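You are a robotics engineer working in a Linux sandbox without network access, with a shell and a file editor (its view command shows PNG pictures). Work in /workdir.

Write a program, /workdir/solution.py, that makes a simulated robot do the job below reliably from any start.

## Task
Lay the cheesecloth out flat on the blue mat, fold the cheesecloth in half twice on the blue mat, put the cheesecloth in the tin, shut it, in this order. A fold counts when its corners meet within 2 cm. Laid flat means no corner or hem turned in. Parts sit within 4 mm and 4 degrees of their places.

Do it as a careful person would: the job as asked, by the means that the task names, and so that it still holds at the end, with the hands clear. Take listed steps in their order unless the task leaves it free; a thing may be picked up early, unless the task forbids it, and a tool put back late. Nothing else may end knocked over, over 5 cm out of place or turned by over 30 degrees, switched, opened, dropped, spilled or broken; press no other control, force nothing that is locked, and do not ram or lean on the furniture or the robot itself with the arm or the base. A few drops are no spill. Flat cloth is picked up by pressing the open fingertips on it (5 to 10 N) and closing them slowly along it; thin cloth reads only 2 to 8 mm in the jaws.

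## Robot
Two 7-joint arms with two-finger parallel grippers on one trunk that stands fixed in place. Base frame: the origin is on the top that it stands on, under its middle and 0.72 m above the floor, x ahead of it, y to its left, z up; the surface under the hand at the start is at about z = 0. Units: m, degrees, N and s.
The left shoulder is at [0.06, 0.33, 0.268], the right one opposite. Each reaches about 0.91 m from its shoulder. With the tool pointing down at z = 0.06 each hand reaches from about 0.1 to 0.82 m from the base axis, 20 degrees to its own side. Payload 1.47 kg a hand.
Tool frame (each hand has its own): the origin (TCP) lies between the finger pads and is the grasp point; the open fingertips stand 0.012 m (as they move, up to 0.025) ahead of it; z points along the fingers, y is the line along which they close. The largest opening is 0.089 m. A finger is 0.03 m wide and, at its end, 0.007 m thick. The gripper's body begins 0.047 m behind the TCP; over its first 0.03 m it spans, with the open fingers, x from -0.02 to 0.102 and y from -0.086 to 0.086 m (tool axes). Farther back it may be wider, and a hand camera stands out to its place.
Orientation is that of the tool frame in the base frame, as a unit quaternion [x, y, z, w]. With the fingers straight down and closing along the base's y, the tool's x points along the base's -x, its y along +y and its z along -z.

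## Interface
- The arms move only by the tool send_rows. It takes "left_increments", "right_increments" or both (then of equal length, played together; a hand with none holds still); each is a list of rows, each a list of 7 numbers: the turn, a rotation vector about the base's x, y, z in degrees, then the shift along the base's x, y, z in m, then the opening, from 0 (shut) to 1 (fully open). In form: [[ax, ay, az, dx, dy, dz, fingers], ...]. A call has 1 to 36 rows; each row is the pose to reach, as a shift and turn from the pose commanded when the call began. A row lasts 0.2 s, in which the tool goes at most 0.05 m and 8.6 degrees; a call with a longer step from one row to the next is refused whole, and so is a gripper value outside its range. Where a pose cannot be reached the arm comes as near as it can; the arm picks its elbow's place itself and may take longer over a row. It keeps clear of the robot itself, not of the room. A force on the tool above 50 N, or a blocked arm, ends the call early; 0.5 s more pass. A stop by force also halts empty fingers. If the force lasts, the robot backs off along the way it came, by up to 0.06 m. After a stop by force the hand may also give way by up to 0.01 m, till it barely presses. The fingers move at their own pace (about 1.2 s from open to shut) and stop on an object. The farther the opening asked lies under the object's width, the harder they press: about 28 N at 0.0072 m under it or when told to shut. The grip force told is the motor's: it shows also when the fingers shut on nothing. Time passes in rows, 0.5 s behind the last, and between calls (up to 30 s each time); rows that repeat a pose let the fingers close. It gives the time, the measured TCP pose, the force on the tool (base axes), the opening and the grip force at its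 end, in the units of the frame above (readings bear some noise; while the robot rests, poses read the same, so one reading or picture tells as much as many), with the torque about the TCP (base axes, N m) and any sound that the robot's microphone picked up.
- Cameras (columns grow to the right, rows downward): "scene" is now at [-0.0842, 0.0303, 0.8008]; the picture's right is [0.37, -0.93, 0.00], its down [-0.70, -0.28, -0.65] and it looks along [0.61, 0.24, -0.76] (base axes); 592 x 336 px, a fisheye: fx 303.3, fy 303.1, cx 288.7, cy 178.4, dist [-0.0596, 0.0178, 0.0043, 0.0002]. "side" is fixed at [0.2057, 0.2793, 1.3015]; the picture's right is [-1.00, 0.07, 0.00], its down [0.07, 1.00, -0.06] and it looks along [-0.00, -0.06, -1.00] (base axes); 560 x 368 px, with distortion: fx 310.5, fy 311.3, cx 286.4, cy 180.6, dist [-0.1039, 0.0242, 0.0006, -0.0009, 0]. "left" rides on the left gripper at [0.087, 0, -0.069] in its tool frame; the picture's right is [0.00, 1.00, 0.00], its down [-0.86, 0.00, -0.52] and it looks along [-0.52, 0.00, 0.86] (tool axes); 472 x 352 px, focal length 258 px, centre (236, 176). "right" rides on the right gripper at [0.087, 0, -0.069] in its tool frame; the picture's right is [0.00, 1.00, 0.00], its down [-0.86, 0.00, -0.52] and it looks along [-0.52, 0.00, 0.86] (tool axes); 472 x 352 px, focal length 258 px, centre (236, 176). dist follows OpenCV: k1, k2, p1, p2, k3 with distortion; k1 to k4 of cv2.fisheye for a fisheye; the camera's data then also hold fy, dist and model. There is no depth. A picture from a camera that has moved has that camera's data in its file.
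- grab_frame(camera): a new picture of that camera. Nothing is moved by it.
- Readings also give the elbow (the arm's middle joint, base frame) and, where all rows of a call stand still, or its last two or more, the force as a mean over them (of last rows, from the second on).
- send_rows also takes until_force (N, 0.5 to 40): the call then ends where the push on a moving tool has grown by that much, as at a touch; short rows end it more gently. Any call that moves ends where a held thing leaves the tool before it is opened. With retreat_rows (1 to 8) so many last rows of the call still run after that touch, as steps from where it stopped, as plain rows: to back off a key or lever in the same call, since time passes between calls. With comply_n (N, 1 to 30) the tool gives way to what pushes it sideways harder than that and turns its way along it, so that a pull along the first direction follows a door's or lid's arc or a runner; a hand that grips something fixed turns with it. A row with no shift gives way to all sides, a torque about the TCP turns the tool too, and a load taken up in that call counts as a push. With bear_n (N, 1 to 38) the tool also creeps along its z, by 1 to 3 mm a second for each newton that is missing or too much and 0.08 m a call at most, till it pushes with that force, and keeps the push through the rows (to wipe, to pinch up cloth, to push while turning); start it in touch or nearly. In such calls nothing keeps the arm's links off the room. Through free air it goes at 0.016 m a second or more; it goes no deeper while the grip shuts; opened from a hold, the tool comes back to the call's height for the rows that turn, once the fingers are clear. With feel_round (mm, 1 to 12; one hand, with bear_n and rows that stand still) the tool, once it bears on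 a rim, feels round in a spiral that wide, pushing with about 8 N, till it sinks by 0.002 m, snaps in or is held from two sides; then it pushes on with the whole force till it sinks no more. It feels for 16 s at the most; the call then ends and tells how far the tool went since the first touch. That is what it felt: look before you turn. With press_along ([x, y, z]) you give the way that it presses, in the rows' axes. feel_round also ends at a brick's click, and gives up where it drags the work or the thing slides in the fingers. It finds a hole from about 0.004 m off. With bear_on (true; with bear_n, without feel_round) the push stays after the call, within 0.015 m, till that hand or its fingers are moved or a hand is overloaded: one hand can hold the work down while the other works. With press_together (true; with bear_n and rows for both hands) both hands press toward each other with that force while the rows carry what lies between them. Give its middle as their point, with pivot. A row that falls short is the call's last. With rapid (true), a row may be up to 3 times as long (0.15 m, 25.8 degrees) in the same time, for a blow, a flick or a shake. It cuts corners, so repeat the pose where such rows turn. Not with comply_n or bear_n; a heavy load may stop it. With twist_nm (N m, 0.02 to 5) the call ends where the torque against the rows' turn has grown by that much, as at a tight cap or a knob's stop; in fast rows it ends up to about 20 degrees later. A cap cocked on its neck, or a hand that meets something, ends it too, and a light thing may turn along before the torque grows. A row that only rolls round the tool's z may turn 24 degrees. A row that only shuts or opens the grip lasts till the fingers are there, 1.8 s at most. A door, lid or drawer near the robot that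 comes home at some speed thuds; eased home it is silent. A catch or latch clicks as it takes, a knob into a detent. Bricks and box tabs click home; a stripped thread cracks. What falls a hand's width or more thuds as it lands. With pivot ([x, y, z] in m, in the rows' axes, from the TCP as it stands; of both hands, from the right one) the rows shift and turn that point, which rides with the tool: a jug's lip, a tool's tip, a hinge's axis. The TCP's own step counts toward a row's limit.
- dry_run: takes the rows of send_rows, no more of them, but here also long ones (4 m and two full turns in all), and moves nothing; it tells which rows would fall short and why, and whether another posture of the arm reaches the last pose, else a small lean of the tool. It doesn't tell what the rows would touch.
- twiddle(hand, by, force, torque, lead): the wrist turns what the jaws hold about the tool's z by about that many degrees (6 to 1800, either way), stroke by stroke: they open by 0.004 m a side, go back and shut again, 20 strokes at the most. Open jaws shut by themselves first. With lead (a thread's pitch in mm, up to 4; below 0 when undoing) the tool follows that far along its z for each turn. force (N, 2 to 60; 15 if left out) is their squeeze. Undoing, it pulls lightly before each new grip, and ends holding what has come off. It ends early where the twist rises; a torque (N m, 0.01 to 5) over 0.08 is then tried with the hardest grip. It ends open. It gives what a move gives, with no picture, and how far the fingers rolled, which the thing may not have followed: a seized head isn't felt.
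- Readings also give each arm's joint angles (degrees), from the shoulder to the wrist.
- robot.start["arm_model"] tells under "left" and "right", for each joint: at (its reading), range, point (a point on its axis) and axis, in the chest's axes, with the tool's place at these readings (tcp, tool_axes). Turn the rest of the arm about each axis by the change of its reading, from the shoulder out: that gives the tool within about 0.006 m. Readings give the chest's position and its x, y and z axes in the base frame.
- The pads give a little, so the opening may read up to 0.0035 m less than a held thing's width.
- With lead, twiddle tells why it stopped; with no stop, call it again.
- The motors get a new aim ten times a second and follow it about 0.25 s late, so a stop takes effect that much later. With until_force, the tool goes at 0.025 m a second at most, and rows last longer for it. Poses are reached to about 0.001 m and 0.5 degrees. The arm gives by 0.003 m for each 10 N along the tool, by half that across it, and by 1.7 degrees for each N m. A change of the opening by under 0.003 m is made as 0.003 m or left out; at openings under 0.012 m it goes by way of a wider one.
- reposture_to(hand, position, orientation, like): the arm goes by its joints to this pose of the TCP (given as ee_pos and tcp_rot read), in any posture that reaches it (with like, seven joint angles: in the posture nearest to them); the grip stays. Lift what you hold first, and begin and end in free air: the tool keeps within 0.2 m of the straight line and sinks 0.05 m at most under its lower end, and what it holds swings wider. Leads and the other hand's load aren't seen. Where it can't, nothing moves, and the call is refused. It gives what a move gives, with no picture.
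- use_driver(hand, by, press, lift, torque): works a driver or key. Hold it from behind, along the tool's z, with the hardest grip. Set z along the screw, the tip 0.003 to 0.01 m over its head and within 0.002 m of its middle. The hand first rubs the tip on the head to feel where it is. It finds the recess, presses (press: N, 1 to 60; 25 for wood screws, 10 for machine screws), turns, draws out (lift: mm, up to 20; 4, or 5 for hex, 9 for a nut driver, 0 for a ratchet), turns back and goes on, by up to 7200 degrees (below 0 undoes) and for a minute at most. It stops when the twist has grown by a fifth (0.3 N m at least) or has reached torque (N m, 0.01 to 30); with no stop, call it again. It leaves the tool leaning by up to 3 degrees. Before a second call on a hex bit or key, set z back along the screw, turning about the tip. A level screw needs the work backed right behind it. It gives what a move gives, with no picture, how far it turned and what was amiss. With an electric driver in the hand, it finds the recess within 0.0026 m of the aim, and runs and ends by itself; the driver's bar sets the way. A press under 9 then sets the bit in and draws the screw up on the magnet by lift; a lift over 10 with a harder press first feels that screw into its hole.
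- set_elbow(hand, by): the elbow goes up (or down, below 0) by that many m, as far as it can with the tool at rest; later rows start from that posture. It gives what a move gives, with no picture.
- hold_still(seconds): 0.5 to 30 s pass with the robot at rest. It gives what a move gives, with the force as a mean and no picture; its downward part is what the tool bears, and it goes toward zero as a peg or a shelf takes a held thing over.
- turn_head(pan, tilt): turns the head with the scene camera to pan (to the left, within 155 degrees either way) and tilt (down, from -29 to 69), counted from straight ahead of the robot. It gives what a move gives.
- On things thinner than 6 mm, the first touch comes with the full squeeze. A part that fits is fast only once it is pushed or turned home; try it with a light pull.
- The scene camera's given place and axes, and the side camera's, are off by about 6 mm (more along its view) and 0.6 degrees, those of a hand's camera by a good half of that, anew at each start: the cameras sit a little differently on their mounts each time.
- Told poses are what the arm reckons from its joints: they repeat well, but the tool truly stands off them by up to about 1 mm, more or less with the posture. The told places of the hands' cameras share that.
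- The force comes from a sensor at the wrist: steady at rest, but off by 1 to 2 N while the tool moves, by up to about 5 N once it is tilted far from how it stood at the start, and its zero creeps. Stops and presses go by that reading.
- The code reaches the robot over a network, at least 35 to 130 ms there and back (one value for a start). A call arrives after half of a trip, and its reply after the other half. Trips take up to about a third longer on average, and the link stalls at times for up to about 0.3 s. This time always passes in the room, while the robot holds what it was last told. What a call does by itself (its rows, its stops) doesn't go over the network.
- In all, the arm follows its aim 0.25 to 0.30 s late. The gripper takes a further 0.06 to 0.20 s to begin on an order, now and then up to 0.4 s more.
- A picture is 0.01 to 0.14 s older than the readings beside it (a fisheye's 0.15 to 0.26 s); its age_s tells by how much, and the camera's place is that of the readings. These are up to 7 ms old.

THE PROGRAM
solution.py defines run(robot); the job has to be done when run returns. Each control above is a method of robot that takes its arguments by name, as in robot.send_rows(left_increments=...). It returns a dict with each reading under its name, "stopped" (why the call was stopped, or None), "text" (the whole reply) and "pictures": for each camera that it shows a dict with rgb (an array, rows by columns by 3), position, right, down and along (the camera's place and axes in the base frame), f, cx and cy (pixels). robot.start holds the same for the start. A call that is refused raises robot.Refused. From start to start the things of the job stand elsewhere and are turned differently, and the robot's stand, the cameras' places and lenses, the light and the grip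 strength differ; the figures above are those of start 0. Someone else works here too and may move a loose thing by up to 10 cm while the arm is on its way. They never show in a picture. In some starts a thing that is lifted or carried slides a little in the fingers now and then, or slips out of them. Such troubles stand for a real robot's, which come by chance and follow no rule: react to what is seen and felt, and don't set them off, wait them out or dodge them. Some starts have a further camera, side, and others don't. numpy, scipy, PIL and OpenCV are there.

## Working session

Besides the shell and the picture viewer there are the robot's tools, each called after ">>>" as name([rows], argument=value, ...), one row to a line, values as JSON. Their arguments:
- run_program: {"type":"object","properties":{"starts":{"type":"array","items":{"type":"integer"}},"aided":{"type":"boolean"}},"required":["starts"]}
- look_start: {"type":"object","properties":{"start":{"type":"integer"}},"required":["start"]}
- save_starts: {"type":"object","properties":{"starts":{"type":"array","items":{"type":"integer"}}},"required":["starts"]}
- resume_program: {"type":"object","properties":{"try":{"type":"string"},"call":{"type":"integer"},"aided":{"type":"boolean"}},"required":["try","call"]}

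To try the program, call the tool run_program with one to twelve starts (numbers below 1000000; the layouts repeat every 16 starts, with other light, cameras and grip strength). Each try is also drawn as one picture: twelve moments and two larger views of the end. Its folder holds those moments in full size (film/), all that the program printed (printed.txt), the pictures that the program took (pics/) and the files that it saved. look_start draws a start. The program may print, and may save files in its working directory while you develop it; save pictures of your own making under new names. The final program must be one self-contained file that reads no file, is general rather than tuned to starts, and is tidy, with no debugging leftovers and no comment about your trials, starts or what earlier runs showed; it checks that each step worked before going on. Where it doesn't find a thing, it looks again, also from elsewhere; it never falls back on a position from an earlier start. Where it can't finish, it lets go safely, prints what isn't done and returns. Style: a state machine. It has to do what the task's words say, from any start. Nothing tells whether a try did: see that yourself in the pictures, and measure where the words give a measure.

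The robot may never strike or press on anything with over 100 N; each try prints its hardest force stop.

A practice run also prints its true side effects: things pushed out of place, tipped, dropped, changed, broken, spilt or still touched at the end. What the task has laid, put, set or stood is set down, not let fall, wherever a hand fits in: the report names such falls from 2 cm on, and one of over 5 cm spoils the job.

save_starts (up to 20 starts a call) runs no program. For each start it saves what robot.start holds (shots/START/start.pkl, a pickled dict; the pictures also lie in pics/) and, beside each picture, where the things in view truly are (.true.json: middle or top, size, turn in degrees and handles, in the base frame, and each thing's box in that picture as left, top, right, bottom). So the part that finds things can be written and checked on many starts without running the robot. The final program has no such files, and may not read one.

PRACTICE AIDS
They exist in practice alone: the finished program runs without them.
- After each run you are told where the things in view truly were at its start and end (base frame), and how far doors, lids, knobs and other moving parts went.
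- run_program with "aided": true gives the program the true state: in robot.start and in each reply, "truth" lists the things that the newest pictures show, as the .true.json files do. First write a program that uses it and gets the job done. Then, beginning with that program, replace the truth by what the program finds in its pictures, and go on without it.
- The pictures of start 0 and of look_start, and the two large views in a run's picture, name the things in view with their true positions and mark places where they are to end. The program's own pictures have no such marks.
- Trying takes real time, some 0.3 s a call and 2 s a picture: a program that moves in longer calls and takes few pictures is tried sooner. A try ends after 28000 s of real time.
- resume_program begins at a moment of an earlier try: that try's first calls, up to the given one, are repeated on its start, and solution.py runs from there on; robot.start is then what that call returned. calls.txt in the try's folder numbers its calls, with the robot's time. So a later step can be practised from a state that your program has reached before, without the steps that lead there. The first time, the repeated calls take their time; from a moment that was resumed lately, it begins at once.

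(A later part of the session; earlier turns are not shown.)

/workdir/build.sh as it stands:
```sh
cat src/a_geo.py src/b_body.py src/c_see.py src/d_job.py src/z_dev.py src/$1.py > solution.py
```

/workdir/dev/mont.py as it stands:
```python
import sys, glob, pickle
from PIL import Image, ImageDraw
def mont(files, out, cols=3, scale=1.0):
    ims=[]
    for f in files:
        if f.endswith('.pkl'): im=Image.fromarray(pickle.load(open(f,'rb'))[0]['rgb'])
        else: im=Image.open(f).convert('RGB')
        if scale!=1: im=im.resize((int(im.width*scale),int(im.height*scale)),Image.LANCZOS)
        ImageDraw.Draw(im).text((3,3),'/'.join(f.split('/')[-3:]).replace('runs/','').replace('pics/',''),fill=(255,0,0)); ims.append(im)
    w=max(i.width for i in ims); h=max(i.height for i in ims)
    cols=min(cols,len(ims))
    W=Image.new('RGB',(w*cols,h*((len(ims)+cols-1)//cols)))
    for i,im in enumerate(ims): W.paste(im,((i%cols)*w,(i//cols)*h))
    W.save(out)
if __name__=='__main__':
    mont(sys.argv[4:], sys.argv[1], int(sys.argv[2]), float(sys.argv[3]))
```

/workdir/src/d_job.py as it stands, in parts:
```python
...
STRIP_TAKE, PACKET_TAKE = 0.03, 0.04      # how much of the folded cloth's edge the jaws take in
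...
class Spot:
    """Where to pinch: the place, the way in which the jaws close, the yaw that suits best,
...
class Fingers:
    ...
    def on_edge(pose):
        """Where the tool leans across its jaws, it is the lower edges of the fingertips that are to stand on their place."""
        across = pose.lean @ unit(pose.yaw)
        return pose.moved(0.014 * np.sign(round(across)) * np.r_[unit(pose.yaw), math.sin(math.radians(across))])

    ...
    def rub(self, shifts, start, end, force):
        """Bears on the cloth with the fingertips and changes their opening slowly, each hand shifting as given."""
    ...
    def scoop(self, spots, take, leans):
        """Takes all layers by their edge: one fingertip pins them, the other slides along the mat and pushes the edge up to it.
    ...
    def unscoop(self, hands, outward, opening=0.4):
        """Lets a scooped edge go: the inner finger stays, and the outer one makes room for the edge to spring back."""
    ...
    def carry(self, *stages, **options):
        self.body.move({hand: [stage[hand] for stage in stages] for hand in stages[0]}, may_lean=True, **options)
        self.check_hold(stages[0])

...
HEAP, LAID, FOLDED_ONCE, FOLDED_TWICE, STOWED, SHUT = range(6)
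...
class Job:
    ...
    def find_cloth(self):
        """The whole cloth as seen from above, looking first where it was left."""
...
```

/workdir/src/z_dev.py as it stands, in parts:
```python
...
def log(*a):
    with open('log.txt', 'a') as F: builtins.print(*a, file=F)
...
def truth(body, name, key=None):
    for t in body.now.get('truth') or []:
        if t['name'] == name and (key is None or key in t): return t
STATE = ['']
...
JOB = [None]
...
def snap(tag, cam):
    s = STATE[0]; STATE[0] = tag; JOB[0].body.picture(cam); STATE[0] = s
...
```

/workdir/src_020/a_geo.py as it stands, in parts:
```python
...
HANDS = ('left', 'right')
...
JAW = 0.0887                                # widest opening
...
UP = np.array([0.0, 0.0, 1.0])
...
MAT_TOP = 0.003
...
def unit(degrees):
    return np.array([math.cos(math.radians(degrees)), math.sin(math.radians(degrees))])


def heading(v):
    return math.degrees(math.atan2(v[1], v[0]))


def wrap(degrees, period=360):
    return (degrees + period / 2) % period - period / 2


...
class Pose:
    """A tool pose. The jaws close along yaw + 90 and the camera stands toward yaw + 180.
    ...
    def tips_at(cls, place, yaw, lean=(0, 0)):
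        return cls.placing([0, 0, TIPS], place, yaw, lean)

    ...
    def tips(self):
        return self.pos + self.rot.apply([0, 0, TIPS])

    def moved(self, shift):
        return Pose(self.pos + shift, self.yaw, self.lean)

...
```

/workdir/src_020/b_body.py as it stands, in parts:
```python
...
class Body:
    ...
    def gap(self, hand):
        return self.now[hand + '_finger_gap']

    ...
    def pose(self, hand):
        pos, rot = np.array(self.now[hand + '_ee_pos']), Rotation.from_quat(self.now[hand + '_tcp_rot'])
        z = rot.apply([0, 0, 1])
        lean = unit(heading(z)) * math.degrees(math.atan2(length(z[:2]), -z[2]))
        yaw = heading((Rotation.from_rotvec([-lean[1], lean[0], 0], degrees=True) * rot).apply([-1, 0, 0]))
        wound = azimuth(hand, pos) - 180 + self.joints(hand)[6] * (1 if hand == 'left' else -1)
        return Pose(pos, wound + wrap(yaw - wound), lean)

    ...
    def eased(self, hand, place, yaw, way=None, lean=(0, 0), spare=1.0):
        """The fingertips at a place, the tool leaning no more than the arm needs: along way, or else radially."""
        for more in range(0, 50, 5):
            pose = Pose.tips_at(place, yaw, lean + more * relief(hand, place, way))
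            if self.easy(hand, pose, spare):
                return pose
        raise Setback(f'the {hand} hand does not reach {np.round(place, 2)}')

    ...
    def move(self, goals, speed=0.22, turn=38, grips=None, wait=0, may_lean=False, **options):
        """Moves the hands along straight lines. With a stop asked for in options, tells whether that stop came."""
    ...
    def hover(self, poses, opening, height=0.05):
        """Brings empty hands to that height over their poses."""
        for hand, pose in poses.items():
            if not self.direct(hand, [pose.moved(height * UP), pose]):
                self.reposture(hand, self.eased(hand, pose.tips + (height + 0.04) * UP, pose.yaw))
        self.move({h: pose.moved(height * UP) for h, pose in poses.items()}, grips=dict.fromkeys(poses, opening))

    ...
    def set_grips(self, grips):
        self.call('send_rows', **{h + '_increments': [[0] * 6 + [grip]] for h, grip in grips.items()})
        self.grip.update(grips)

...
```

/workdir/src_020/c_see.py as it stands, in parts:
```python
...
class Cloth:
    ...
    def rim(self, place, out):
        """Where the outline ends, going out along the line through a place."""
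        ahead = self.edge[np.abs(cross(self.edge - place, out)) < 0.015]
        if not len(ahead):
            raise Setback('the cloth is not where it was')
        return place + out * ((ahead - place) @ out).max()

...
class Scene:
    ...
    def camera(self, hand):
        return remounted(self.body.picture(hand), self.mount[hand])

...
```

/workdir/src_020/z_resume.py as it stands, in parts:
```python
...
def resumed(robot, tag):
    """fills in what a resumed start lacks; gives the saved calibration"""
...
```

```bash
cd /workdir/dev; ls ../runs/021_start116/*.pkl | tail -8; python3 mont.py /tmp/m1.png 3 1.0 $(ls ../runs/021_start116/p*.pkl | tail -6) $(ls ../runs/021_start114/p*.pkl | tail -6)
```

```text
../runs/021_start116/p012_assess_right.pkl
../runs/021_start116/p013_assess_left.pkl
../runs/021_start116/p014_fold_twice_left.pkl
../runs/021_start116/p015_fold_twice_left.pkl
../runs/021_start116/p016_fold_twice_left.pkl
../runs/021_start116/p017_land_left.pkl
../runs/021_start116/p018_freed_left.pkl
../runs/021_start116/p019_assess_left.pkl
```

View /tmp/m1.png

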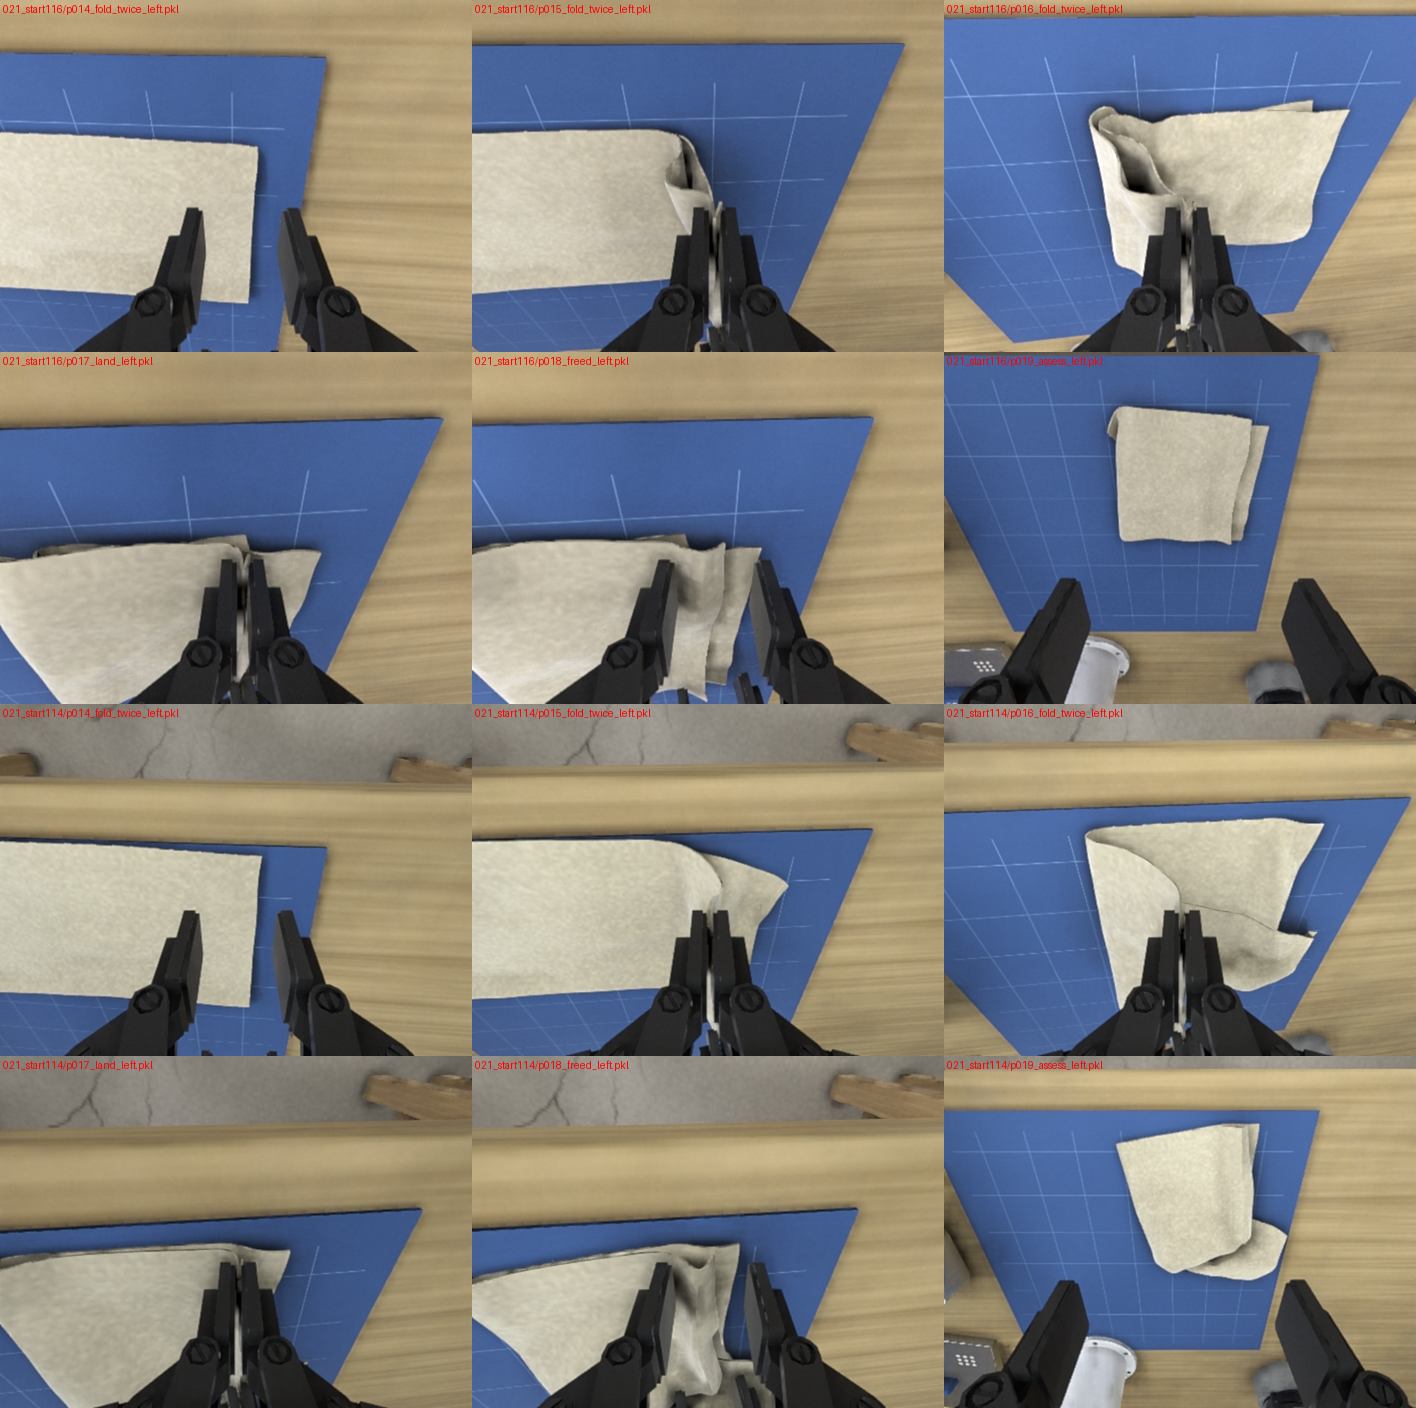

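```bash
cd /workdir; grep -h TEST runs/01[45]_*/log.txt | sed 's/np.float64//g' | sort -k2,6 | cut -c1-170; for d in runs/018_* runs/020_* runs/021_*; do grep -B3 -A2 "     scoop" $d/log.txt | grep -E "fold_twice own|scoop" | cut -c1-150 | sed "s#^#${d#runs/} #" | head -4; done 2>/dev/null | head -90
```

```text
TEST 2 (0.021, 15, 4, 1) gap 0.0023 z 0.0046 corners in [0.003 0.004] up [0.038 0.032]
TEST 2 (0.021, 15, 4, 1) gap 0.0031 z 0.0044 corners in [0.016 0.034] up [0.05  0.058]
TEST 2 (0.021, 7, 10, 1) gap 0.0019 z 0.0073 corners in [-0.009 -0.006] up [0.019 0.005]
TEST 2 (0.021, 7, 10, 1) gap 0.0033 z 0.0051 corners in [0.008 0.021] up [0.043 0.073]
TEST 2 (0.025, 15, 0, 1) gap 0.0019 z 0.0046 corners in [ 0.026 -0.006] up [0.084 0.004]
TEST 2 (0.025, 15, 0, 1) gap 0.0027 z 0.0047 corners in [0.058 0.071] up [0.073 0.07 ]
TEST 2 (0.025, 15, 0, 1) gap 0.0033 z 0.0042 corners in [-0.004  0.009] up [0.045 0.064]
TEST 2 (0.03, 10, 4, 0.5) gap 0.0063 z 0.0042 corners in [0.006 0.005] up [0.039 0.045]
TEST 2 (0.03, 10, 4, 0.5) gap 0.0075 z 0.0046 corners in [0.013 0.014] up [0.05  0.056]
TEST 2 (0.03, 10, 4, 0.5) gap 0.0105 z 0.0043 corners in [0.029 0.035] up [0.048 0.07 ]
TEST 2 (0.03, 15, 3, 1) gap 0.0029 z 0.0043 corners in [0.009 0.009] up [0.053 0.051]
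TEST 2 (0.03, 15, 3, 1) gap 0.0031 z 0.0046 corners in [0.015 0.018] up [0.062 0.055]
TEST 2 (0.03, 15, 3, 1) gap 0.0073 z 0.0043 corners in [0.024 0.023] up [0.055 0.059]
TEST 2 (0.03, 7, 4, 1) gap 0.0027 z 0.0047 corners in [0.019 0.021] up [0.063 0.051]
TEST 2 (0.03, 7, 4, 1) gap 0.0075 z 0.005 corners in [0.011 0.028] up [0.004 0.044]
TEST 2 (0.03, 7, 8, 1) gap 0.0023 z 0.0069 corners in [0.028 0.023] up [0.052 0.054]
TEST 2 (0.03, 7, 8, 1) gap 0.0031 z 0.0046 corners in [0.028 0.028] up [0.041 0.036]
TEST 2 (0.03, 7, 8, 1) gap 0.0033 z 0.0037 corners in [0.009 0.022] up [0.047 0.076]
TEST 2 (0.04, 10, 3, 1) gap 0.0052 z 0.0043 corners in [0.024 0.036] up [0.049 0.067]
TEST 2 (0.04, 10, 3, 1) gap 0.0065 z 0.0041 corners in [0.024 0.018] up [0.034 0.049]
TEST 4 (0.03, 10, 7, 1) gap 0.0037 z 0.0064 corners in [0.032 0.037] up [0.078 0.088]
TEST 4 (0.035, 10, 6, 1) gap 0.0075 z 0.0056 corners in [0.01 0.02] up [0.032 0.05 ]
TEST 4 (0.04, 10, 5, 1) gap 0.0041 z 0.0057 corners in [0.041 0.06 ] up [0.063 0.064]
TEST 4 (0.04, 10, 5, 1) gap 0.0069 z 0.0054 corners in [0.017 0.013] up [0.032 0.056]
018_start102 213.9 pic 17 fold_twice own [[0.462, 0.065, 0.066], [0.454, 0.055, 0.054], [0.476, 0.327, 0.004], [0.482, 0.324, 0.004]] open 0.4 top 0.092
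018_start102      scoop 0.0038
018_start102 216.6 pic 18 fold_twice own [[0.472, 0.223, 0.063], [0.468, 0.216, 0.056], [0.476, 0.327, 0.004], [0.482, 0.323, 0.004]] open 0.27 top 0.095
018_start102      scoop 0.0035
018_start104 179.9 pic 15 fold_twice own [[0.424, 0.392, 0.004], [0.429, 0.389, 0.005], [0.433, 0.179, 0.077], [0.425, 0.176, 0.072]] open 0.41 top 0.086
018_start104      scoop 0.0023
018_start104 182.6 pic 16 fold_twice own [[0.424, 0.392, 0.004], [0.429, 0.389, 0.005], [0.411, 0.363, 0.061], [0.411, 0.345, 0.057]] open 0.28 top 0.091
018_start104      scoop 0.0036
018_start105 203.6 pic 19 fold_twice own [[0.479, 0.305, 0.004], [0.483, 0.305, 0.013], [0.464, 0.061, 0.061], [0.443, 0.044, 0.06]] open 0.4 top 0.089
018_start105      scoop 0.0025
018_start105 206.4 pic 20 fold_twice own [[0.479, 0.305, 0.004], [0.483, 0.305, 0.013], [0.475, 0.228, 0.074], [0.449, 0.201, 0.072]] open 0.26 top 0.09
018_start105      scoop 0.0047
018_start106 178.4 pic 15 fold_twice own [[0.481, 0.321, 0.004], [0.483, 0.319, 0.008], [0.468, 0.093, 0.096], [0.443, 0.057, 0.063]] open 0.42 top 0.096
018_start106      scoop 0.0036
018_start106 181.1 pic 16 fold_twice own [[0.481, 0.321, 0.004], [0.483, 0.319, 0.008], [0.468, 0.251, 0.094], [0.465, 0.228, 0.058]] open 0.28 top 0.102
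018_start106 376.9 pic 26 fold_twice own [[0.482, 0.325, 0.004], [0.474, 0.322, 0.004], [0.457, 0.056, 0.057], [0.446, 0.068, 0.052]] open 0.44 top 0.081
018_start108 178.2 pic 15 fold_twice own [[0.367, 0.382, 0.004], [0.378, 0.379, 0.004], [0.337, 0.119, 0.054], [0.335, 0.102, 0.019]] open 0.43 top 0.095
018_start108      scoop 0.0029
018_start108 180.9 pic 16 fold_twice own [[0.367, 0.382, 0.004], [0.378, 0.379, 0.004], [0.356, 0.281, 0.078], [0.304, 0.252, 0.011]] open 0.27 top 0.096
018_start109 189.7 pic 16 fold_twice own [[0.425, 0.276, 0.004], [0.428, 0.274, 0.005], [0.422, 0.044, 0.091], [0.404, 0.017, 0.062]] open 0.42 top 0.093
018_start109      scoop 0.0029
018_start109 192.3 pic 17 fold_twice own [[0.425, 0.276, 0.004], [0.428, 0.274, 0.005], [0.42, 0.183, 0.078], [0.39, 0.162, 0.07]] open 0.27 top 0.103
018_start109      scoop 0.004
018_start110 173.7 pic 16 fold_twice own [[0.475, 0.275, 0.004], [0.482, 0.272, 0.006], [0.455, 0.02, 0.07], [0.441, 0.018, 0.038]] open 0.4 top 0.101
018_start110      scoop 0.0045
018_start110 176.3 pic 17 fold_twice own [[0.475, 0.275, 0.004], [0.482, 0.271, 0.006], [0.465, 0.183, 0.083], [0.44, 0.162, 0.052]] open 0.27 top 0.092
018_start110      scoop 0.0048
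018_start111 175.6 pic 15 fold_twice own [[0.426, 0.381, 0.004], [0.431, 0.379, 0.005], [0.41, 0.125, 0.076], [0.407, 0.125, 0.073]] open 0.41 top 0.086
018_start111      scoop 0.0032
018_start111 178.1 pic 16 fold_twice own [[0.426, 0.381, 0.004], [0.431, 0.379, 0.005], [0.419, 0.294, 0.095], [0.415, 0.286, 0.082]] open 0.27 top 0.095
018_start112 198.3 pic 18 fold_twice own [[0.474, 0.324, 0.004], [0.48, 0.324, 0.004], [0.422, 0.064, 0.039], [0.428, 0.061, 0.017]] open 0.43 top 0.085
018_start112      scoop 0.0029
018_start112 200.9 pic 19 fold_twice own [[0.474, 0.324, 0.004], [0.48, 0.324, 0.004], [0.478, 0.243, 0.056], [0.412, 0.193, 0.034]] open 0.28 top 0.097
018_start113 203.8 pic 17 fold_twice own [[0.372, 0.382, 0.004], [0.379, 0.378, 0.005], [0.37, 0.153, 0.093], [0.335, 0.106, 0.019]] open 0.42 top 0.094
018_start113      scoop 0.0023
018_start113 206.7 pic 18 fold_twice own [[0.372, 0.382, 0.004], [0.379, 0.378, 0.005], [0.372, 0.319, 0.086], [0.306, 0.245, 0.021]] open 0.28 top 0.096
018_start113      scoop 0.004
020_start114 171.6 pic 14 fold_twice own [[0.455, 0.382, 0.004], [0.456, 0.383, 0.006], [0.458, 0.087, 0.006], [0.451, 0.084, 0.004]] open 0.5 top 0.017
020_start114      scoop 0.0111 right [0.3209 0.089 ]
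020_start114 179.5 pic 15 fold_twice own [[0.455, 0.382, 0.004], [0.456, 0.383, 0.006], [0.45, 0.087, 0.005], [0.447, 0.085, 0.004]] open 0.49 top 0.026
020_start114      scoop 0.0041 left [0.4407 0.086 ]
020_start116 173.6 pic 14 fold_twice own [[0.46, 0.376, 0.004], [0.461, 0.375, 0.005], [0.463, 0.08, 0.005], [0.457, 0.078, 0.004]] open 0.5 top 0.017
020_start116      scoop 0.0039 right [0.3267 0.081 ]
020_start116 180.6 pic 15 fold_twice own [[0.46, 0.376, 0.004], [0.461, 0.375, 0.005], [0.452, 0.08, 0.005], [0.45, 0.079, 0.004]] open 0.49 top 0.027
020_start116      scoop 0.0023 left [0.4448 0.0783]
020_start118 175.7 pic 15 fold_twice own [[0.457, 0.328, 0.004], [0.461, 0.327, 0.006], [0.461, 0.033, 0.008], [0.452, 0.03, 0.004]] open 0.5 top 0.018
020_start118      scoop 0.0036 right [0.3229 0.033 ]
020_start118 183.8 pic 16 fold_twice own [[0.457, 0.327, 0.004], [0.461, 0.326, 0.005], [0.441, 0.031, 0.006], [0.428, 0.031, 0.004]] open 0.46 top 0.039
020_start118      scoop 0.0068 left [0.4419 0.033 ]
020_start125 176.4 pic 14 fold_twice own [[0.452, 0.281, 0.004], [0.453, 0.281, 0.006], [0.458, -0.014, 0.006], [0.45, -0.017, 0.004]] open 0.52 top 0.017
020_start125      scoop 0.0096 right [ 0.3251 -0.0161]
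020_start125 185.0 pic 15 fold_twice own [[0.452, 0.281, 0.004], [0.453, 0.28, 0.005], [0.45, -0.014, 0.005], [0.447, -0.015, 0.004]] open 0.5 top 0.028
020_start125      scoop 0.006 left [ 0.4391 -0.015 ]
020_start126 175.6 pic 14 fold_twice own [[0.458, 0.284, 0.004], [0.46, 0.282, 0.005], [0.464, -0.011, 0.008], [0.458, -0.014, 0.004]] open 0.51 top 0.017
020_start126      scoop 0.0033 right [ 0.3309 -0.011 ]
020_start126 183.7 pic 15 fold_twice own [[0.458, 0.284, 0.004], [0.461, 0.282, 0.005], [0.454, -0.012, 0.006], [0.451, -0.013, 0.004]] open 0.49 top 0.028
020_start126      scoop 0.0027 left [ 0.445 -0.012]
021_start114 179.4 pic 14 fold_twice own [[0.448, 0.393, 0.004], [0.457, 0.387, 0.004], [0.459, 0.092, 0.005], [0.455, 0.095, 0.004]] open 0.5 top 0.02
021_start114      scoop 0.0024 left [0.4443 0.118  0.0047]
021_start114      scoop 0.0027 right [0.3367 0.1241 0.0072]
021_start114 185.7 pic 15 fold_twice own [[0.455, 0.387, 0.004], [0.463, 0.38, 0.004], [0.458, 0.162, 0.061], [0.421, 0.099, 0.004]] open 0.45 top 0.079
021_start116 170.1 pic 14 fold_twice own [[0.455, 0.382, 0.004], [0.462, 0.379, 0.005], [0.463, 0.084, 0.005], [0.459, 0.083, 0.004]] open 0.52 top 0.019
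021_start116      scoop 0.0051 left [0.4475 0.11   0.0048]
021_start116      scoop 0.0023 right [0.3405 0.1134 0.0072]
021_start116 175.6 pic 15 fold_twice own [[0.46, 0.377, 0.004], [0.467, 0.373, 0.005], [0.463, 0.153, 0.062], [0.452, 0.154, 0.061]] open 0.38 top 0.081
021_start118 178.9 pic 15 fold_twice own [[0.456, 0.326, 0.004], [0.463, 0.327, 0.006], [0.463, 0.03, 0.004], [0.455, 0.03, 0.004]] open 0.52 top 0.019
021_start118      scoop 0.0068 left [0.4458 0.0574 0.0038]
021_start118      scoop 0.0032 right [0.3389 0.0596 0.0075]
021_start118 184.8 pic 16 fold_twice own [[0.46, 0.32, 0.004], [0.467, 0.319, 0.006], [0.463, 0.1, 0.064], [0.453, 0.099, 0.058]] open 0.4 top 0.077
021_start119 247.7 pic 16 fold_twice own [[0.454, 0.377, 0.004], [0.456, 0.377, 0.006], [0.457, 0.08, 0.006], [0.454, 0.079, 0.004]] open 0.51 top 0.014
021_start119      scoop 0.0064 left [0.4415 0.1062 0.0051]
021_start119      scoop 0.0048 right [0.3352 0.112  0.0074]
021_start119 253.4 pic 17 fold_twice own [[0.461, 0.369, 0.004], [0.464, 0.37, 0.007], [0.457, 0.148, 0.064], [0.453, 0.147, 0.058]] open 0.4 top 0.079
021_start126 170.1 pic 14 fold_twice own [[0.454, 0.281, 0.004], [0.461, 0.28, 0.004], [0.463, -0.015, 0.01], [0.458, -0.017, 0.004]] open 0.53 top 0.018
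021_start126      scoop 0.0063 left [0.445  0.0088 0.0047]
021_start126      scoop 0.0021 right [0.3394 0.0124 0.0073]
```

```bash
cd /workdir; cat dev/t13.py | head -60; sed -n 70,95p runs/021_start116/calls.txt; sed -n 75,92p runs/021_start116/moves.txt | cut -c1-330
```

```text
from t12 import *
for xf,yl in ((0.405,0.05),(0.46,0.05),(0.46,-0.05)):
  print('far edge',xf,'mat low',yl)
  def P(y,z,pl,pr,ol,orr):
    return {'left':Pose.tips_at([xf-0.02,y,z],-180,(-ol,pl)),'right':Pose.tips_at([xf-0.135,y,z],0,(orr,pr))}
  for tag,a in (('scoop',(yl+0.04,0.005,4,4,0,14)),('peek',(yl+0.1,0.07,-5,5,5,14)),('top',(yl+0.04,0.3,-10,5,8,14)),('top',(yl+0.04,0.3,-15,10,8,14)),('drape',(yl+0.24,0.13,-15,8,8,14)),('look',(yl+0.15,0.08,-10,6,5,14)),('land',(yl+0.09,0.012,0,4,0,14)),('land',(yl+0.09,0.012,-4,4,3,14))):
    ev(tag,P(*a))
70 158.3 s reposture_to
71 160.4 s send_rows
72 162.5 s reposture_to
73 163.9 s send_rows
74 163.9 s grab_frame
75 165.5 s send_rows
76 168.5 s reposture_to
77 170.1 s send_rows
78 170.2 s grab_frame
79 171.6 s send_rows
80 174.0 s send_rows
81 175.6 s send_rows
82 175.6 s grab_frame
83 179.5 s send_rows
84 184.9 s send_rows
85 185.0 s grab_frame
86 188.0 s send_rows
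87 188.1 s grab_frame
88 189.9 s send_rows
89 189.9 s grab_frame
90 191.1 s send_rows
91 193.4 s send_rows
92 196.3 s reposture_to
93 197.8 s send_rows
94 199.0 s send_rows
95 199.1 s grab_frame
165.5 +1.6 send_rows move<go<fold_twice | l [0.4653 0.2821 0.1003] -180 [-0.  0.] g88.9 J[10, -3, -4, 138, 0, 45, 7] F[-0.2, 0.1, 0.0]
168.5 +3.0 reposture_to reposture<hover<scoop<fold_twice | r [0.3339 0.0914 0.1033] -0 [-0.  0.] g88.9 J[58, 13, -1, 118, 0, 49, -123] F[-0.1, 0.3, 0.1]
170.1 +1.6 send_rows move<hover<scoop<fold_twice | l [0.4444 0.0908 0.0594] -180 [0. 4.] g35.5 J[24, 11, 9, 129, -7, 42, 39] F[-0.2, 0.2, 0.2] | r [0.3339 0.0902 0.0637] -0 [14.  3.] g36.7 J[65, 12, -5, 130, -20, 30, -103] F[0.5, -0.1, 0.2]
170.1 +0.0 grab_frame picture<camera<scoop<fold_twice
171.6 +1.5 send_rows move<scoop<fold_twice | l [0.4453 0.0947 0.0098] -180 [-0.  4.] g35.5 J[25, 18, 8, 130, -10, 35, 40] F[-0.5, 0.2, 0.0] | r [0.334  0.0931 0.0128] 0 [14.  3.] g36.7 J[65, 20, -6, 130, -24, 22, -99] F[0.1, -0.5, -0.2]
174.0 +2.4 send_rows rub<scoop<fold_twice | l [0.4475 0.11   0.0048] -180 [0. 4.] g5.1 J[23, 17, 7, 132, -10, 33, 38] F[-1.2, -2.5, 11.9] | r [0.3405 0.1134 0.0072] 0 [14.  4.] g2.3 J[65, 23, -5, 126, -23, 22, -99] F[1.0, -3.0, 11.7]
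175.6 +1.6 send_rows move<carry<fold_twice | l [0.4449 0.1544 0.0626] -180 [-7. -4.] g4.7 J[12, 8, 10, 132, 6, 45, 17] F[-0.5, 0.1, -0.2] | r [0.3377 0.1491 0.0649] 0 [14.  6.] g2.3 J[62, 19, 0, 121, -19, 29, -103] F[0.4, -0.1, -0.2]
175.6 +0.0 grab_frame picture<camera<left_lying<fold_twice
179.5 +3.9 send_rows move<carry<fold_twice | l [0.4354 0.069  0.3001] -180 [ -6. -12.] g4.7 J[13, -6, 13, 108, 15, 78, 23] F[-0.5, -0.1, -0.5] | r [0.328  0.0689 0.3019] -0 [14.  7.] g2.3 J[58, -12, 2, 117, -9, 61, -116] F[0.7, -0.1, 0.0]
184.9 +5.4 send_rows move<carry<fold_twice | l [0.4351 0.2288 0.0849] -180 [-6. -6.] g4.7 J[7, -1, 4, 139, 10, 47, 4] F[-0.4, -0.2, -0.5] | r [0.3281 0.2282 0.0872] 0 [14.  7.] g2.3 J[65, 27, 3, 104, -19, 38, -99] F[0.4, 0.0, 0.0]
184.9 +0.0 grab_frame picture<camera<fold_twice
188.0 +3.1 send_rows move<carry<fold_twice | l [0.4441 0.1276 0.0138] -180 [-6. -6.] g4.7 J[15, 15, 10, 133, 9, 35, 17] F[-0.6, -0.6, 1.5] | r [0.3371 0.1285 0.0153] 0 [14.  7.] g2.3 J[62, 23, -2, 126, -24, 19, -98] F[0.3, -0.2, 0.3]
188.0 +0.0 grab_frame picture<snap<<lambda><fold_twice
189.9 +1.9 send_rows unscoop<fold_twice | l [0.4434 0.1108 0.0143] -180 [-6. -6.] g35.9 J[17, 16, 10, 132, 8, 35, 19] F[-0.2, 0.2, -0.4] | r [0.3369 0.1108 0.017 ] -0 [14.  7.] g35.1 J[61, 20, -2, 130, -24, 18, -99] F[0.2, 0.2, -0.3]
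189.9 +0.0 grab_frame picture<snap<<lambda><fold_twice
191.1 +1.2 send_rows move<fold_twice | l [0.4438 0.1108 0.0747] -180 [-6. -6.] g35.9 J[16, 8, 10, 130, 9, 45, 20] F[-0.6, 0.1, -0.4] | r [0.337  0.1113 0.0777] -0 [14.  7.] g35.1 J[58, 12, 2, 129, -19, 27, -104] F[0.5, -0.1, -0.3]
193.4 +2.3 send_rows move<fold_twice | r [ 0.3369 -0.0883  0.117 ] -0 [14.  7.] g35.1 J[52, -23, -11, 160, -17, 29, -124] F[0.3, 0.0, -0.2]
196.3 +2.9 reposture_to reposture<go<park<find_cloth<assess | r [ 0.4002 -0.4196  0.2003] -180 [0. 0.] g35.1 J[-14, -23, 0, 140, 0, 63, -15] F[0.0, 0.7, -0.3]
```

```bash
cd /workdir; cat > src/x8.py <<'EOF'
exec(open('/workdir/src/z_resume.py').read())
def setup(job): pass
def own(tag, pic=True):
    job = JOB[0]
    if pic: snap(tag, 'left')
    c = np.array(truth(job.body, 'cheesecloth')['own_corners']); p = job.body.pose('left').tips
    log('RES', tag, 'hand', p[1:].round(3), 'free', c[0], c[1], 'diff', ((c[1] - c[0]) * 1e3).round(), 'held', ((c[3] - c[2]) * 1e3).round(), job.body.gap('left'), job.body.gap('right'))
def _run(robot):
    job = self = resumed(robot, '021'); job.stage = FOLDED_ONCE; STATE[0] = 'x'
    job.cloth = job.scene.cloth('left', job.scene.camera('left'))
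    body, fingers, scene, cloth, box = self.body, self.fingers, self.scene, self.cloth, self.cloth.box()
    along = unit(90 + wrap(box.yaw - 90, 180))
    ahead, end = unit(heading(along) - 90), cloth.rim(box.middle, -along)
    far, near = (cloth.rim(end + 0.03 * along, side) - 0.03 * along for side in (ahead, -ahead))
    spots = {'left': Spot(cloth.rim(far - 0.02 * ahead, -along), along, -180, 90),
             'right': Spot(cloth.rim(near + 0.012 * ahead, -along), along, 0, 90)}
    body.go('left', body.eased('left', [*(far + 0.2 * along), 0.1], -180))
    down = fingers.scoop(spots, STRIP_TAKE, {'left': 4 * along, 'right': 3 * along + 14 * ahead})
    start, beside = down['left'].tips[:2], (down['right'].tips - down['left'].tips)[:2] @ ahead
    def at(place, z, pitch=-12, turn=0.0):
        side, left = unit(turn), unit(turn + 90)
        return {'left': Pose.tips_at([*place, z], turn - 180, pitch * left - 6 * side),
                'right': Pose.tips_at([*(place + beside * side), z + 0.002], turn, 7 * left + 14 * side)}
    fingers.carry(at(start + 0.005 * along, 0.025, 0, heading(ahead)), at(start + 0.04 * along, 0.07, -4), speed=0.1)
    own('peek', False); own('peek')
    x, y = min(scene.mat_high[0], 0.47) - 0.035, scene.mat_low[1]
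    def go(*pts, **k):
        fingers.carry(*(at((x, y + p[0]), *p[1:]) for p in pts), **{'speed': 0.1, **k}); own(str(pts[-1][:2]))
    go((0.1, 0.2), (0.0, 0.29), (-0.02, 0.3), speed=0.12, wait=3)
    go((0.02, 0.27), (0.12, 0.2))
    go((0.22, 0.11, -18))
    go((0.285, 0.04, -22))
    go((0.25, 0.07, -20), (0.18, 0.095, -14))
    go((0.12, 0.08, -6))
    go((0.075, 0.045, -6), (0.055, 0.02, -6))
    log('RES second')
    go((0.1, 0.1), (0.1, 0.2), (0.0, 0.29), (-0.02, 0.3), speed=0.12, wait=3)
    go((0.02, 0.27), (0.12, 0.2), (0.22, 0.11, -18), (0.26, 0.07, -20))
    go((0.19, 0.105, -14), (0.12, 0.085, -6), speed=0.18)
    go((0.075, 0.045, -6), (0.055, 0.02, -6), speed=0.15)
    os.system('grep RES log.txt >> printed.txt')
EOF
sh build.sh x8
```

```text
(no output)
```

>>> resume_program(try="021_start116", call=74, aided=true)

```text
start 116: the program ran to its end; ended at 204 s after 31 calls; force stops 0; side effects: strain cloth is still touched; picture: runs/022_start116/film.png
truly, at the start (base frame, m): cheesecloth middle [0.307, -0.13, 0.018], its own corners [[0.217, -0.14, 0.001], [0.213, -0.053, 0.001], [0.297, -0.019, 0.001], [0.443, -0.204, 0.001]], 36% lying open; blue mat top [0.325, 0.25, 0.003], turned 90.0 degrees; tin top [0.402, 0.59, 0.004], turned 90.0 degrees; tin lid middle [-0.012, 0.582, 0.02], turned 94.0 degrees; tin middle [0.402, 0.59, 0.025], turned 90.0 degrees
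truly, at the end (base frame, m): cheesecloth middle [0.399, 0.145, 0.009], its own corners [[0.479, 0.069, 0.007], [0.488, 0.085, 0.004], [0.454, 0.102, 0.018], [0.443, 0.103, 0.017]], 29% lying open; blue mat top [0.325, 0.25, 0.003], turned 90.0 degrees; tin top [0.402, 0.59, 0.004], turned 90.0 degrees; tin lid middle [-0.012, 0.582, 0.02], turned 94.0 degrees
['x'] 653
and [0.154 0.063] free [0.46  0.377 0.004] [0.466 0.372 0.005] diff [ 6. -5.  1.] held [-10.   1.   0.] 0.0047 0.002
RES peek hand [0.154 0.063] free [0.46  0.377 0.004] [0.466 0.372 0.005] diff [ 6. -5.  1.] held [-10.   1.   0.] 0.0047 0.002
RES (-0.02, 0.3) hand [0.03  0.299] free [0.477 0.025 0.03 ] [0.486 0.028 0.04 ] diff [ 9.  3. 10.] held [-11.   1.  -1.] 0.0047 0.002
RES (0.12, 0.2) hand [0.169 0.2  ] free [0.475 0.062 0.007] [0.487 0.075 0.004] diff [12. 13. -3.] held [-10.   1.  -1.] 0.0043 0.002
RES (0.22, 0.11) hand [0.269 0.109] free [0.475 0.064 0.008] [0.487 0.078 0.004] diff [12. 14. -4.] held [-11.   1.  -1.] 0.0043 0.002
RES (0.285, 0.04) hand [0.335 0.04 ] free [0.472 0.079 0.008] [0.484 0.093 0.004] diff [12. 14. -4.] held [-11.   0.  -1.] 0.0043 0.002
RES (0.18, 0.095) hand [0.228 0.096] free [0.472 0.079 0.008] [0.484 0.093 0.004] diff [12. 14. -4.] held [-11.   1.  -1.] 0.0043 0.002
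RES (0.12, 0.08) hand [0.169 0.079] free [0.472 0.079 0.008] [0.484 0.093 0.004] diff [12. 14. -4.] held [-11.   1.   0.] 0.0043 0.002
RES (0.055, 0.02) hand [0.104 0.02 ] free [0.473 0.079 0.008] [0.484 0.093 0.004] diff [11. 14. -4.] held [-10.   1.  -1.] 0.0043 0.002
RES second
RES (-0.02, 0.3) hand [0.03 0.3 ] free [0.481 0.026 0.032] [0.487 0.028 0.04 ] diff [6. 2. 8.] held [-11.   1.   0.] 0.0043 0.002
RES (0.26, 0.07) hand [0.31 0.07] free [0.478 0.069 0.008] [0.488 0.085 0.004] diff [10. 16. -4.] held [-11.   0.  -1.] 0.0043 0.002
RES (0.12, 0.085) hand [0.169 0.085] free [0.478 0.069 0.007] [0.488 0.085 0.004] diff [10. 16. -3.] held [-11.   1.  -1.] 0.0043 0.002
RES (0.055, 0.02) hand [0.104 0.02 ] free [0.479 0.069 0.007] [0.488 0.085 0.004] diff [ 9. 16. -3.] held [-11.   1.  -1.] 0.0043 0.002
```

```bash
cd /workdir; cat > src/x9.py <<'EOF'
exec(open('/workdir/src/z_resume.py').read())
def setup(job): pass
def own(tag, pic=False):
    job = JOB[0]
    if pic: snap(tag, 'left')
    c = np.array(truth(job.body, 'cheesecloth')['own_corners']); p = job.body.pose('left').tips
    log('RES', tag, 'hand', p.round(3), c[0], ((c[1:] - c[0]) * 1e3).round().astype(int).tolist(), job.body.gap('left'), job.body.gap('right'))
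def _run(robot):
    job = self = resumed(robot, '021'); job.stage = FOLDED_ONCE; STATE[0] = 'x'
    job.cloth = job.scene.cloth('left', job.scene.camera('left'))
    body, fingers, scene, cloth, box = self.body, self.fingers, self.scene, self.cloth, self.cloth.box()
    along = unit(90 + wrap(box.yaw - 90, 180)); ahead = unit(heading(along) - 90)
    far, near = cloth.rim(box.middle + 0.01 * along, ahead), cloth.rim(box.middle, -ahead)
    take = 0.028; width = take + 0.006
    poses = {'left': Pose.tips_at([*(far - ahead * (take - width / 2)), MAT_TOP + 0.007], heading(ahead) - 90, -4 * ahead),
             'right': fingers.on_edge(Pose.tips_at([*(near + 0.012 * ahead), MAT_TOP + 0.007], heading(ahead), 14 * ahead))}
    body.go('left', body.eased('left', [*(far + 0.15 * along), 0.1], -90))
    body.hover(poses, width / JAW); own('hover', True)
    body.move(poses, speed=0.1)
    fingers.rub({'left': -ahead * width / 2, 'right': 0 * ahead}, width / JAW, 0.0, 14); own('scooped', True)
    down = {h: body.pose(h) for h in HANDS}
    start, beside = down['left'].tips[:2], (down['right'].tips - down['left'].tips)[:2]
    def at(place, z, share=1.0, yaw=-90):
        return {'left': Pose.tips_at([*place, z], yaw, (-6, -6 * share)), 'right': Pose.tips_at([*(place + beside), z + 0.002], 0, (14, 7 * share))}
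    def go(*pts, **k):
        fingers.carry(*(at(start + [0, p[0]], *p[1:]) for p in pts), **{'speed': 0.1, **k}); own('y%d' % (pts[-1][0] * 1e3), True)
    go((0, 0.03, 0.3), (0, 0.06))
    go((0.0, 0.16), (0.06, 0.165), wait=3)
    go((0.0, 0.11), (-0.1, 0.045), (-0.14, 0.018))
    fingers.unscoop(['left'], ahead); own('freed', True)
    body.set_grips({'right': 0.5})
    body.move({hand: body.pose(hand).moved(0.06 * UP) for hand in HANDS})
    body.move({'right': body.pose('right').moved([0, -0.2, 0.04])})
    job.stage = FOLDED_TWICE; job.cloth_at = start + [-0.05, -0.07]
    job.find_cloth(); own('end')
    os.system('grep RES log.txt >> printed.txt')
EOF
sh build.sh x9
```

```text
(no output)
```

>>> resume_program(try="021_start116", call=74, aided=true)

```text
start 116: the program ran to its end; ended at 197 s after 24 calls; force stops 0; side effects: none; picture: runs/023_start116/film.png
truly, at the start (base frame, m): cheesecloth middle [0.307, -0.13, 0.018], its own corners [[0.217, -0.14, 0.001], [0.213, -0.053, 0.001], [0.297, -0.019, 0.001], [0.443, -0.204, 0.001]], 36% lying open; blue mat top [0.325, 0.25, 0.003], turned 90.0 degrees; tin top [0.402, 0.59, 0.004], turned 90.0 degrees; tin lid middle [-0.012, 0.582, 0.02], turned 94.0 degrees; tin middle [0.402, 0.59, 0.025], turned 90.0 degrees
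truly, at the end (base frame, m): cheesecloth middle [0.393, 0.156, 0.011], its own corners [[0.437, 0.244, 0.004], [0.464, 0.229, 0.004], [0.495, 0.176, 0.004], [0.445, 0.235, 0.004]], 30% lying open; blue mat top [0.325, 0.25, 0.003], turned 90.0 degrees; tin top [0.402, 0.59, 0.004], turned 90.0 degrees; tin lid middle [-0.012, 0.582, 0.02], turned 94.0 degrees
['x'] 111
hand [0.456 0.241 0.059] [0.455 0.382 0.004] [[7, -3, 1], [8, -298, 1], [4, -299, 0]] 0.0335 0.0339
RES scooped hand [0.444 0.241 0.004] [0.455 0.379 0.004] [[7, -6, 1], [-5, -291, 1], [-8, -293, 0]] 0.0031 0.0039
RES y0 hand [0.438 0.241 0.053] [0.448 0.367 0.004] [[5, -10, 2], [8, -263, 2], [1, -271, 0]] 0.0023 0.0035
RES y60 hand [0.444 0.302 0.165] [0.418 0.278 0.004] [[55, 41, 71], [60, 4, 54], [8, -10, 2]] 0.0023 0.0035
RES y-140 hand [0.444 0.1   0.017] [0.436 0.244 0.004] [[28, -15, 0], [59, -70, 0], [8, -9, 0]] 0.0023 0.0035
RES freed hand [0.462 0.1   0.019] [0.436 0.244 0.004] [[28, -15, 0], [59, -68, 0], [8, -9, 0]] 0.0355 0.0035
RES end hand [0.421 0.171 0.186] [0.437 0.244 0.004] [[27, -15, 0], [58, -68, 0], [8, -9, 0]] 0.0889 0.0889
```

```bash
cd /workdir/dev; python3 mont.py /tmp/m1.png 3 1.0 $(ls ../runs/023_start116/p*.pkl | tail -7)
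```

```text
(no output)
```

View /tmp/m1.png

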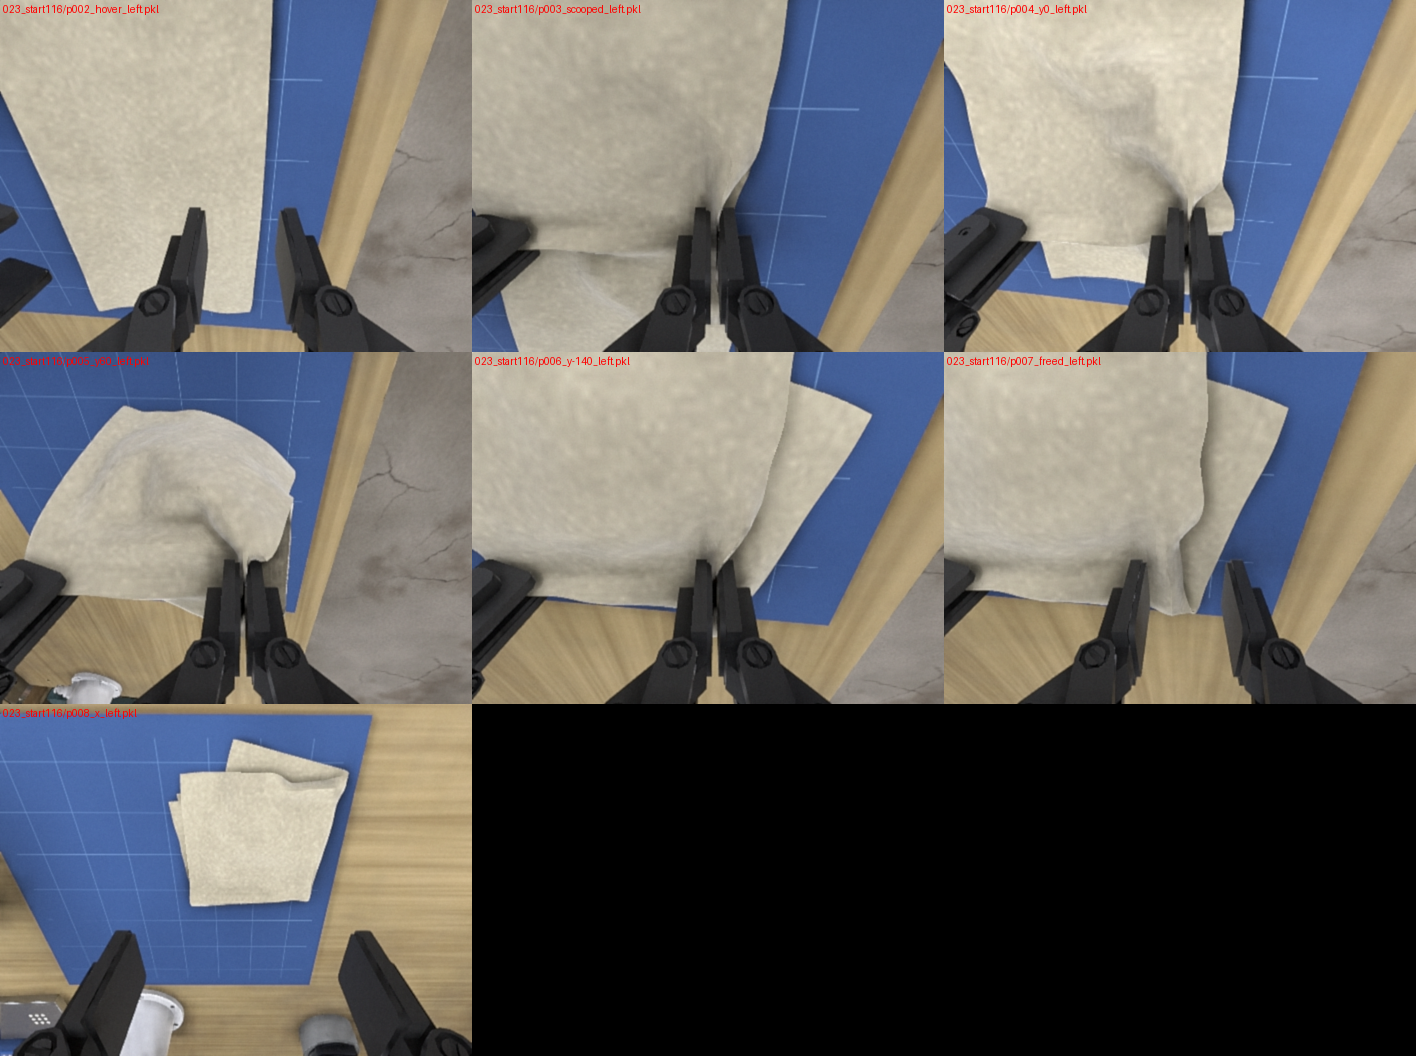

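```bash
cd /workdir; cat > src/x9.py <<'EOF'
exec(open('/workdir/src/z_resume.py').read())
def setup(job): pass
def own(tag, pic=False):
    job = JOB[0]
    if pic: snap(tag, 'left')
    c = np.array(truth(job.body, 'cheesecloth')['own_corners']); p = job.body.pose('left').tips
    log('RES', tag, 'hand', p.round(3), c[0], ((c[1:] - c[0]) * 1e3).round().astype(int).tolist(), job.body.gap('left'), job.body.gap('right'), job.body.now['left_ft_force'][2], job.body.now['left_ft_torque'])
def _run(robot):
    job = self = resumed(robot, '021'); job.stage = FOLDED_ONCE; STATE[0] = 'x'
    job.cloth = job.scene.cloth('left', job.scene.camera('left'))
    body, fingers, scene, cloth, box = self.body, self.fingers, self.scene, self.cloth, self.cloth.box()
    take = STRIP_TAKE
    along = unit(90 + wrap(box.yaw - 90, 180))
    ahead, end = unit(heading(along) - 90), cloth.rim(box.middle, -along)
    far, near = (cloth.rim(end + 0.03 * along, side) - 0.03 * along for side in (ahead, -ahead))
    spots = {'left': Spot(cloth.rim(far - 0.02 * ahead, -along), along, -180, 90),
             'right': Spot(cloth.rim(near + 0.012 * ahead, -along), along, 0, 90)}
    body.go('left', body.eased('left', [*(far + 0.2 * along), 0.1], -180))
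    down = fingers.scoop(spots, take, {'left': 4 * along, 'right': 3 * along + 14 * ahead})
    start, beside = down['left'].tips[:2], (down['right'].tips - down['left'].tips)[:2] @ ahead * ahead
    def at(place, z, left_pitch, right_pitch=4):
        return {'left': Pose.tips_at([*place, z], down['left'].yaw, left_pitch * along - 6 * ahead),
                'right': Pose.tips_at([*(place + beside), z + 0.002], down['right'].yaw, right_pitch * along + 13 * ahead)}
    left_end = cloth.rim(box.middle, along)
    target = cloth.rim(cloth.rim(left_end - 0.025 * along, ahead) - 0.02 * ahead, along)
    fingers.carry(at(start + 0.005 * along, 0.025, 0), at(start + 0.05 * along, 0.065, -3), speed=0.1); own('peek')
    fingers.carry(at((start + target - take * along) / 2, 0.095, -12), at(target - (take + 0.06) * along, 0.075, -20), speed=0.1); own('over', True)
    fingers.carry(at(target - (take + 0.012) * along, 0.04, -22), at(target - take * along, 0.017, -22), speed=0.08, wait=1); own('land', True)
    fingers.unscoop(HANDS, along, 0.5); own('open', True)
    here = {h: body.pose(h) for h in HANDS}
    for k in (0.012, 0.024, 0.036, 0.048):
        body.move({h: here[h].moved(np.r_[along * k, -0.004]) for h in HANDS}, speed=0.04); own('sweep%d' % (k * 1e3), True)
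    body.move({hand: body.pose(hand).moved(0.06 * UP) for hand in HANDS}); own('up', True)
    body.move({'right': body.pose('right').moved([0, -0.2, 0.04])})
    job.stage = FOLDED_TWICE; job.cloth_at = target + [-0.05, -0.07]
    job.find_cloth(); own('end')
    os.system('grep RES log.txt >> printed.txt')
EOF
sh build.sh x9
```

```text
(no output)
```

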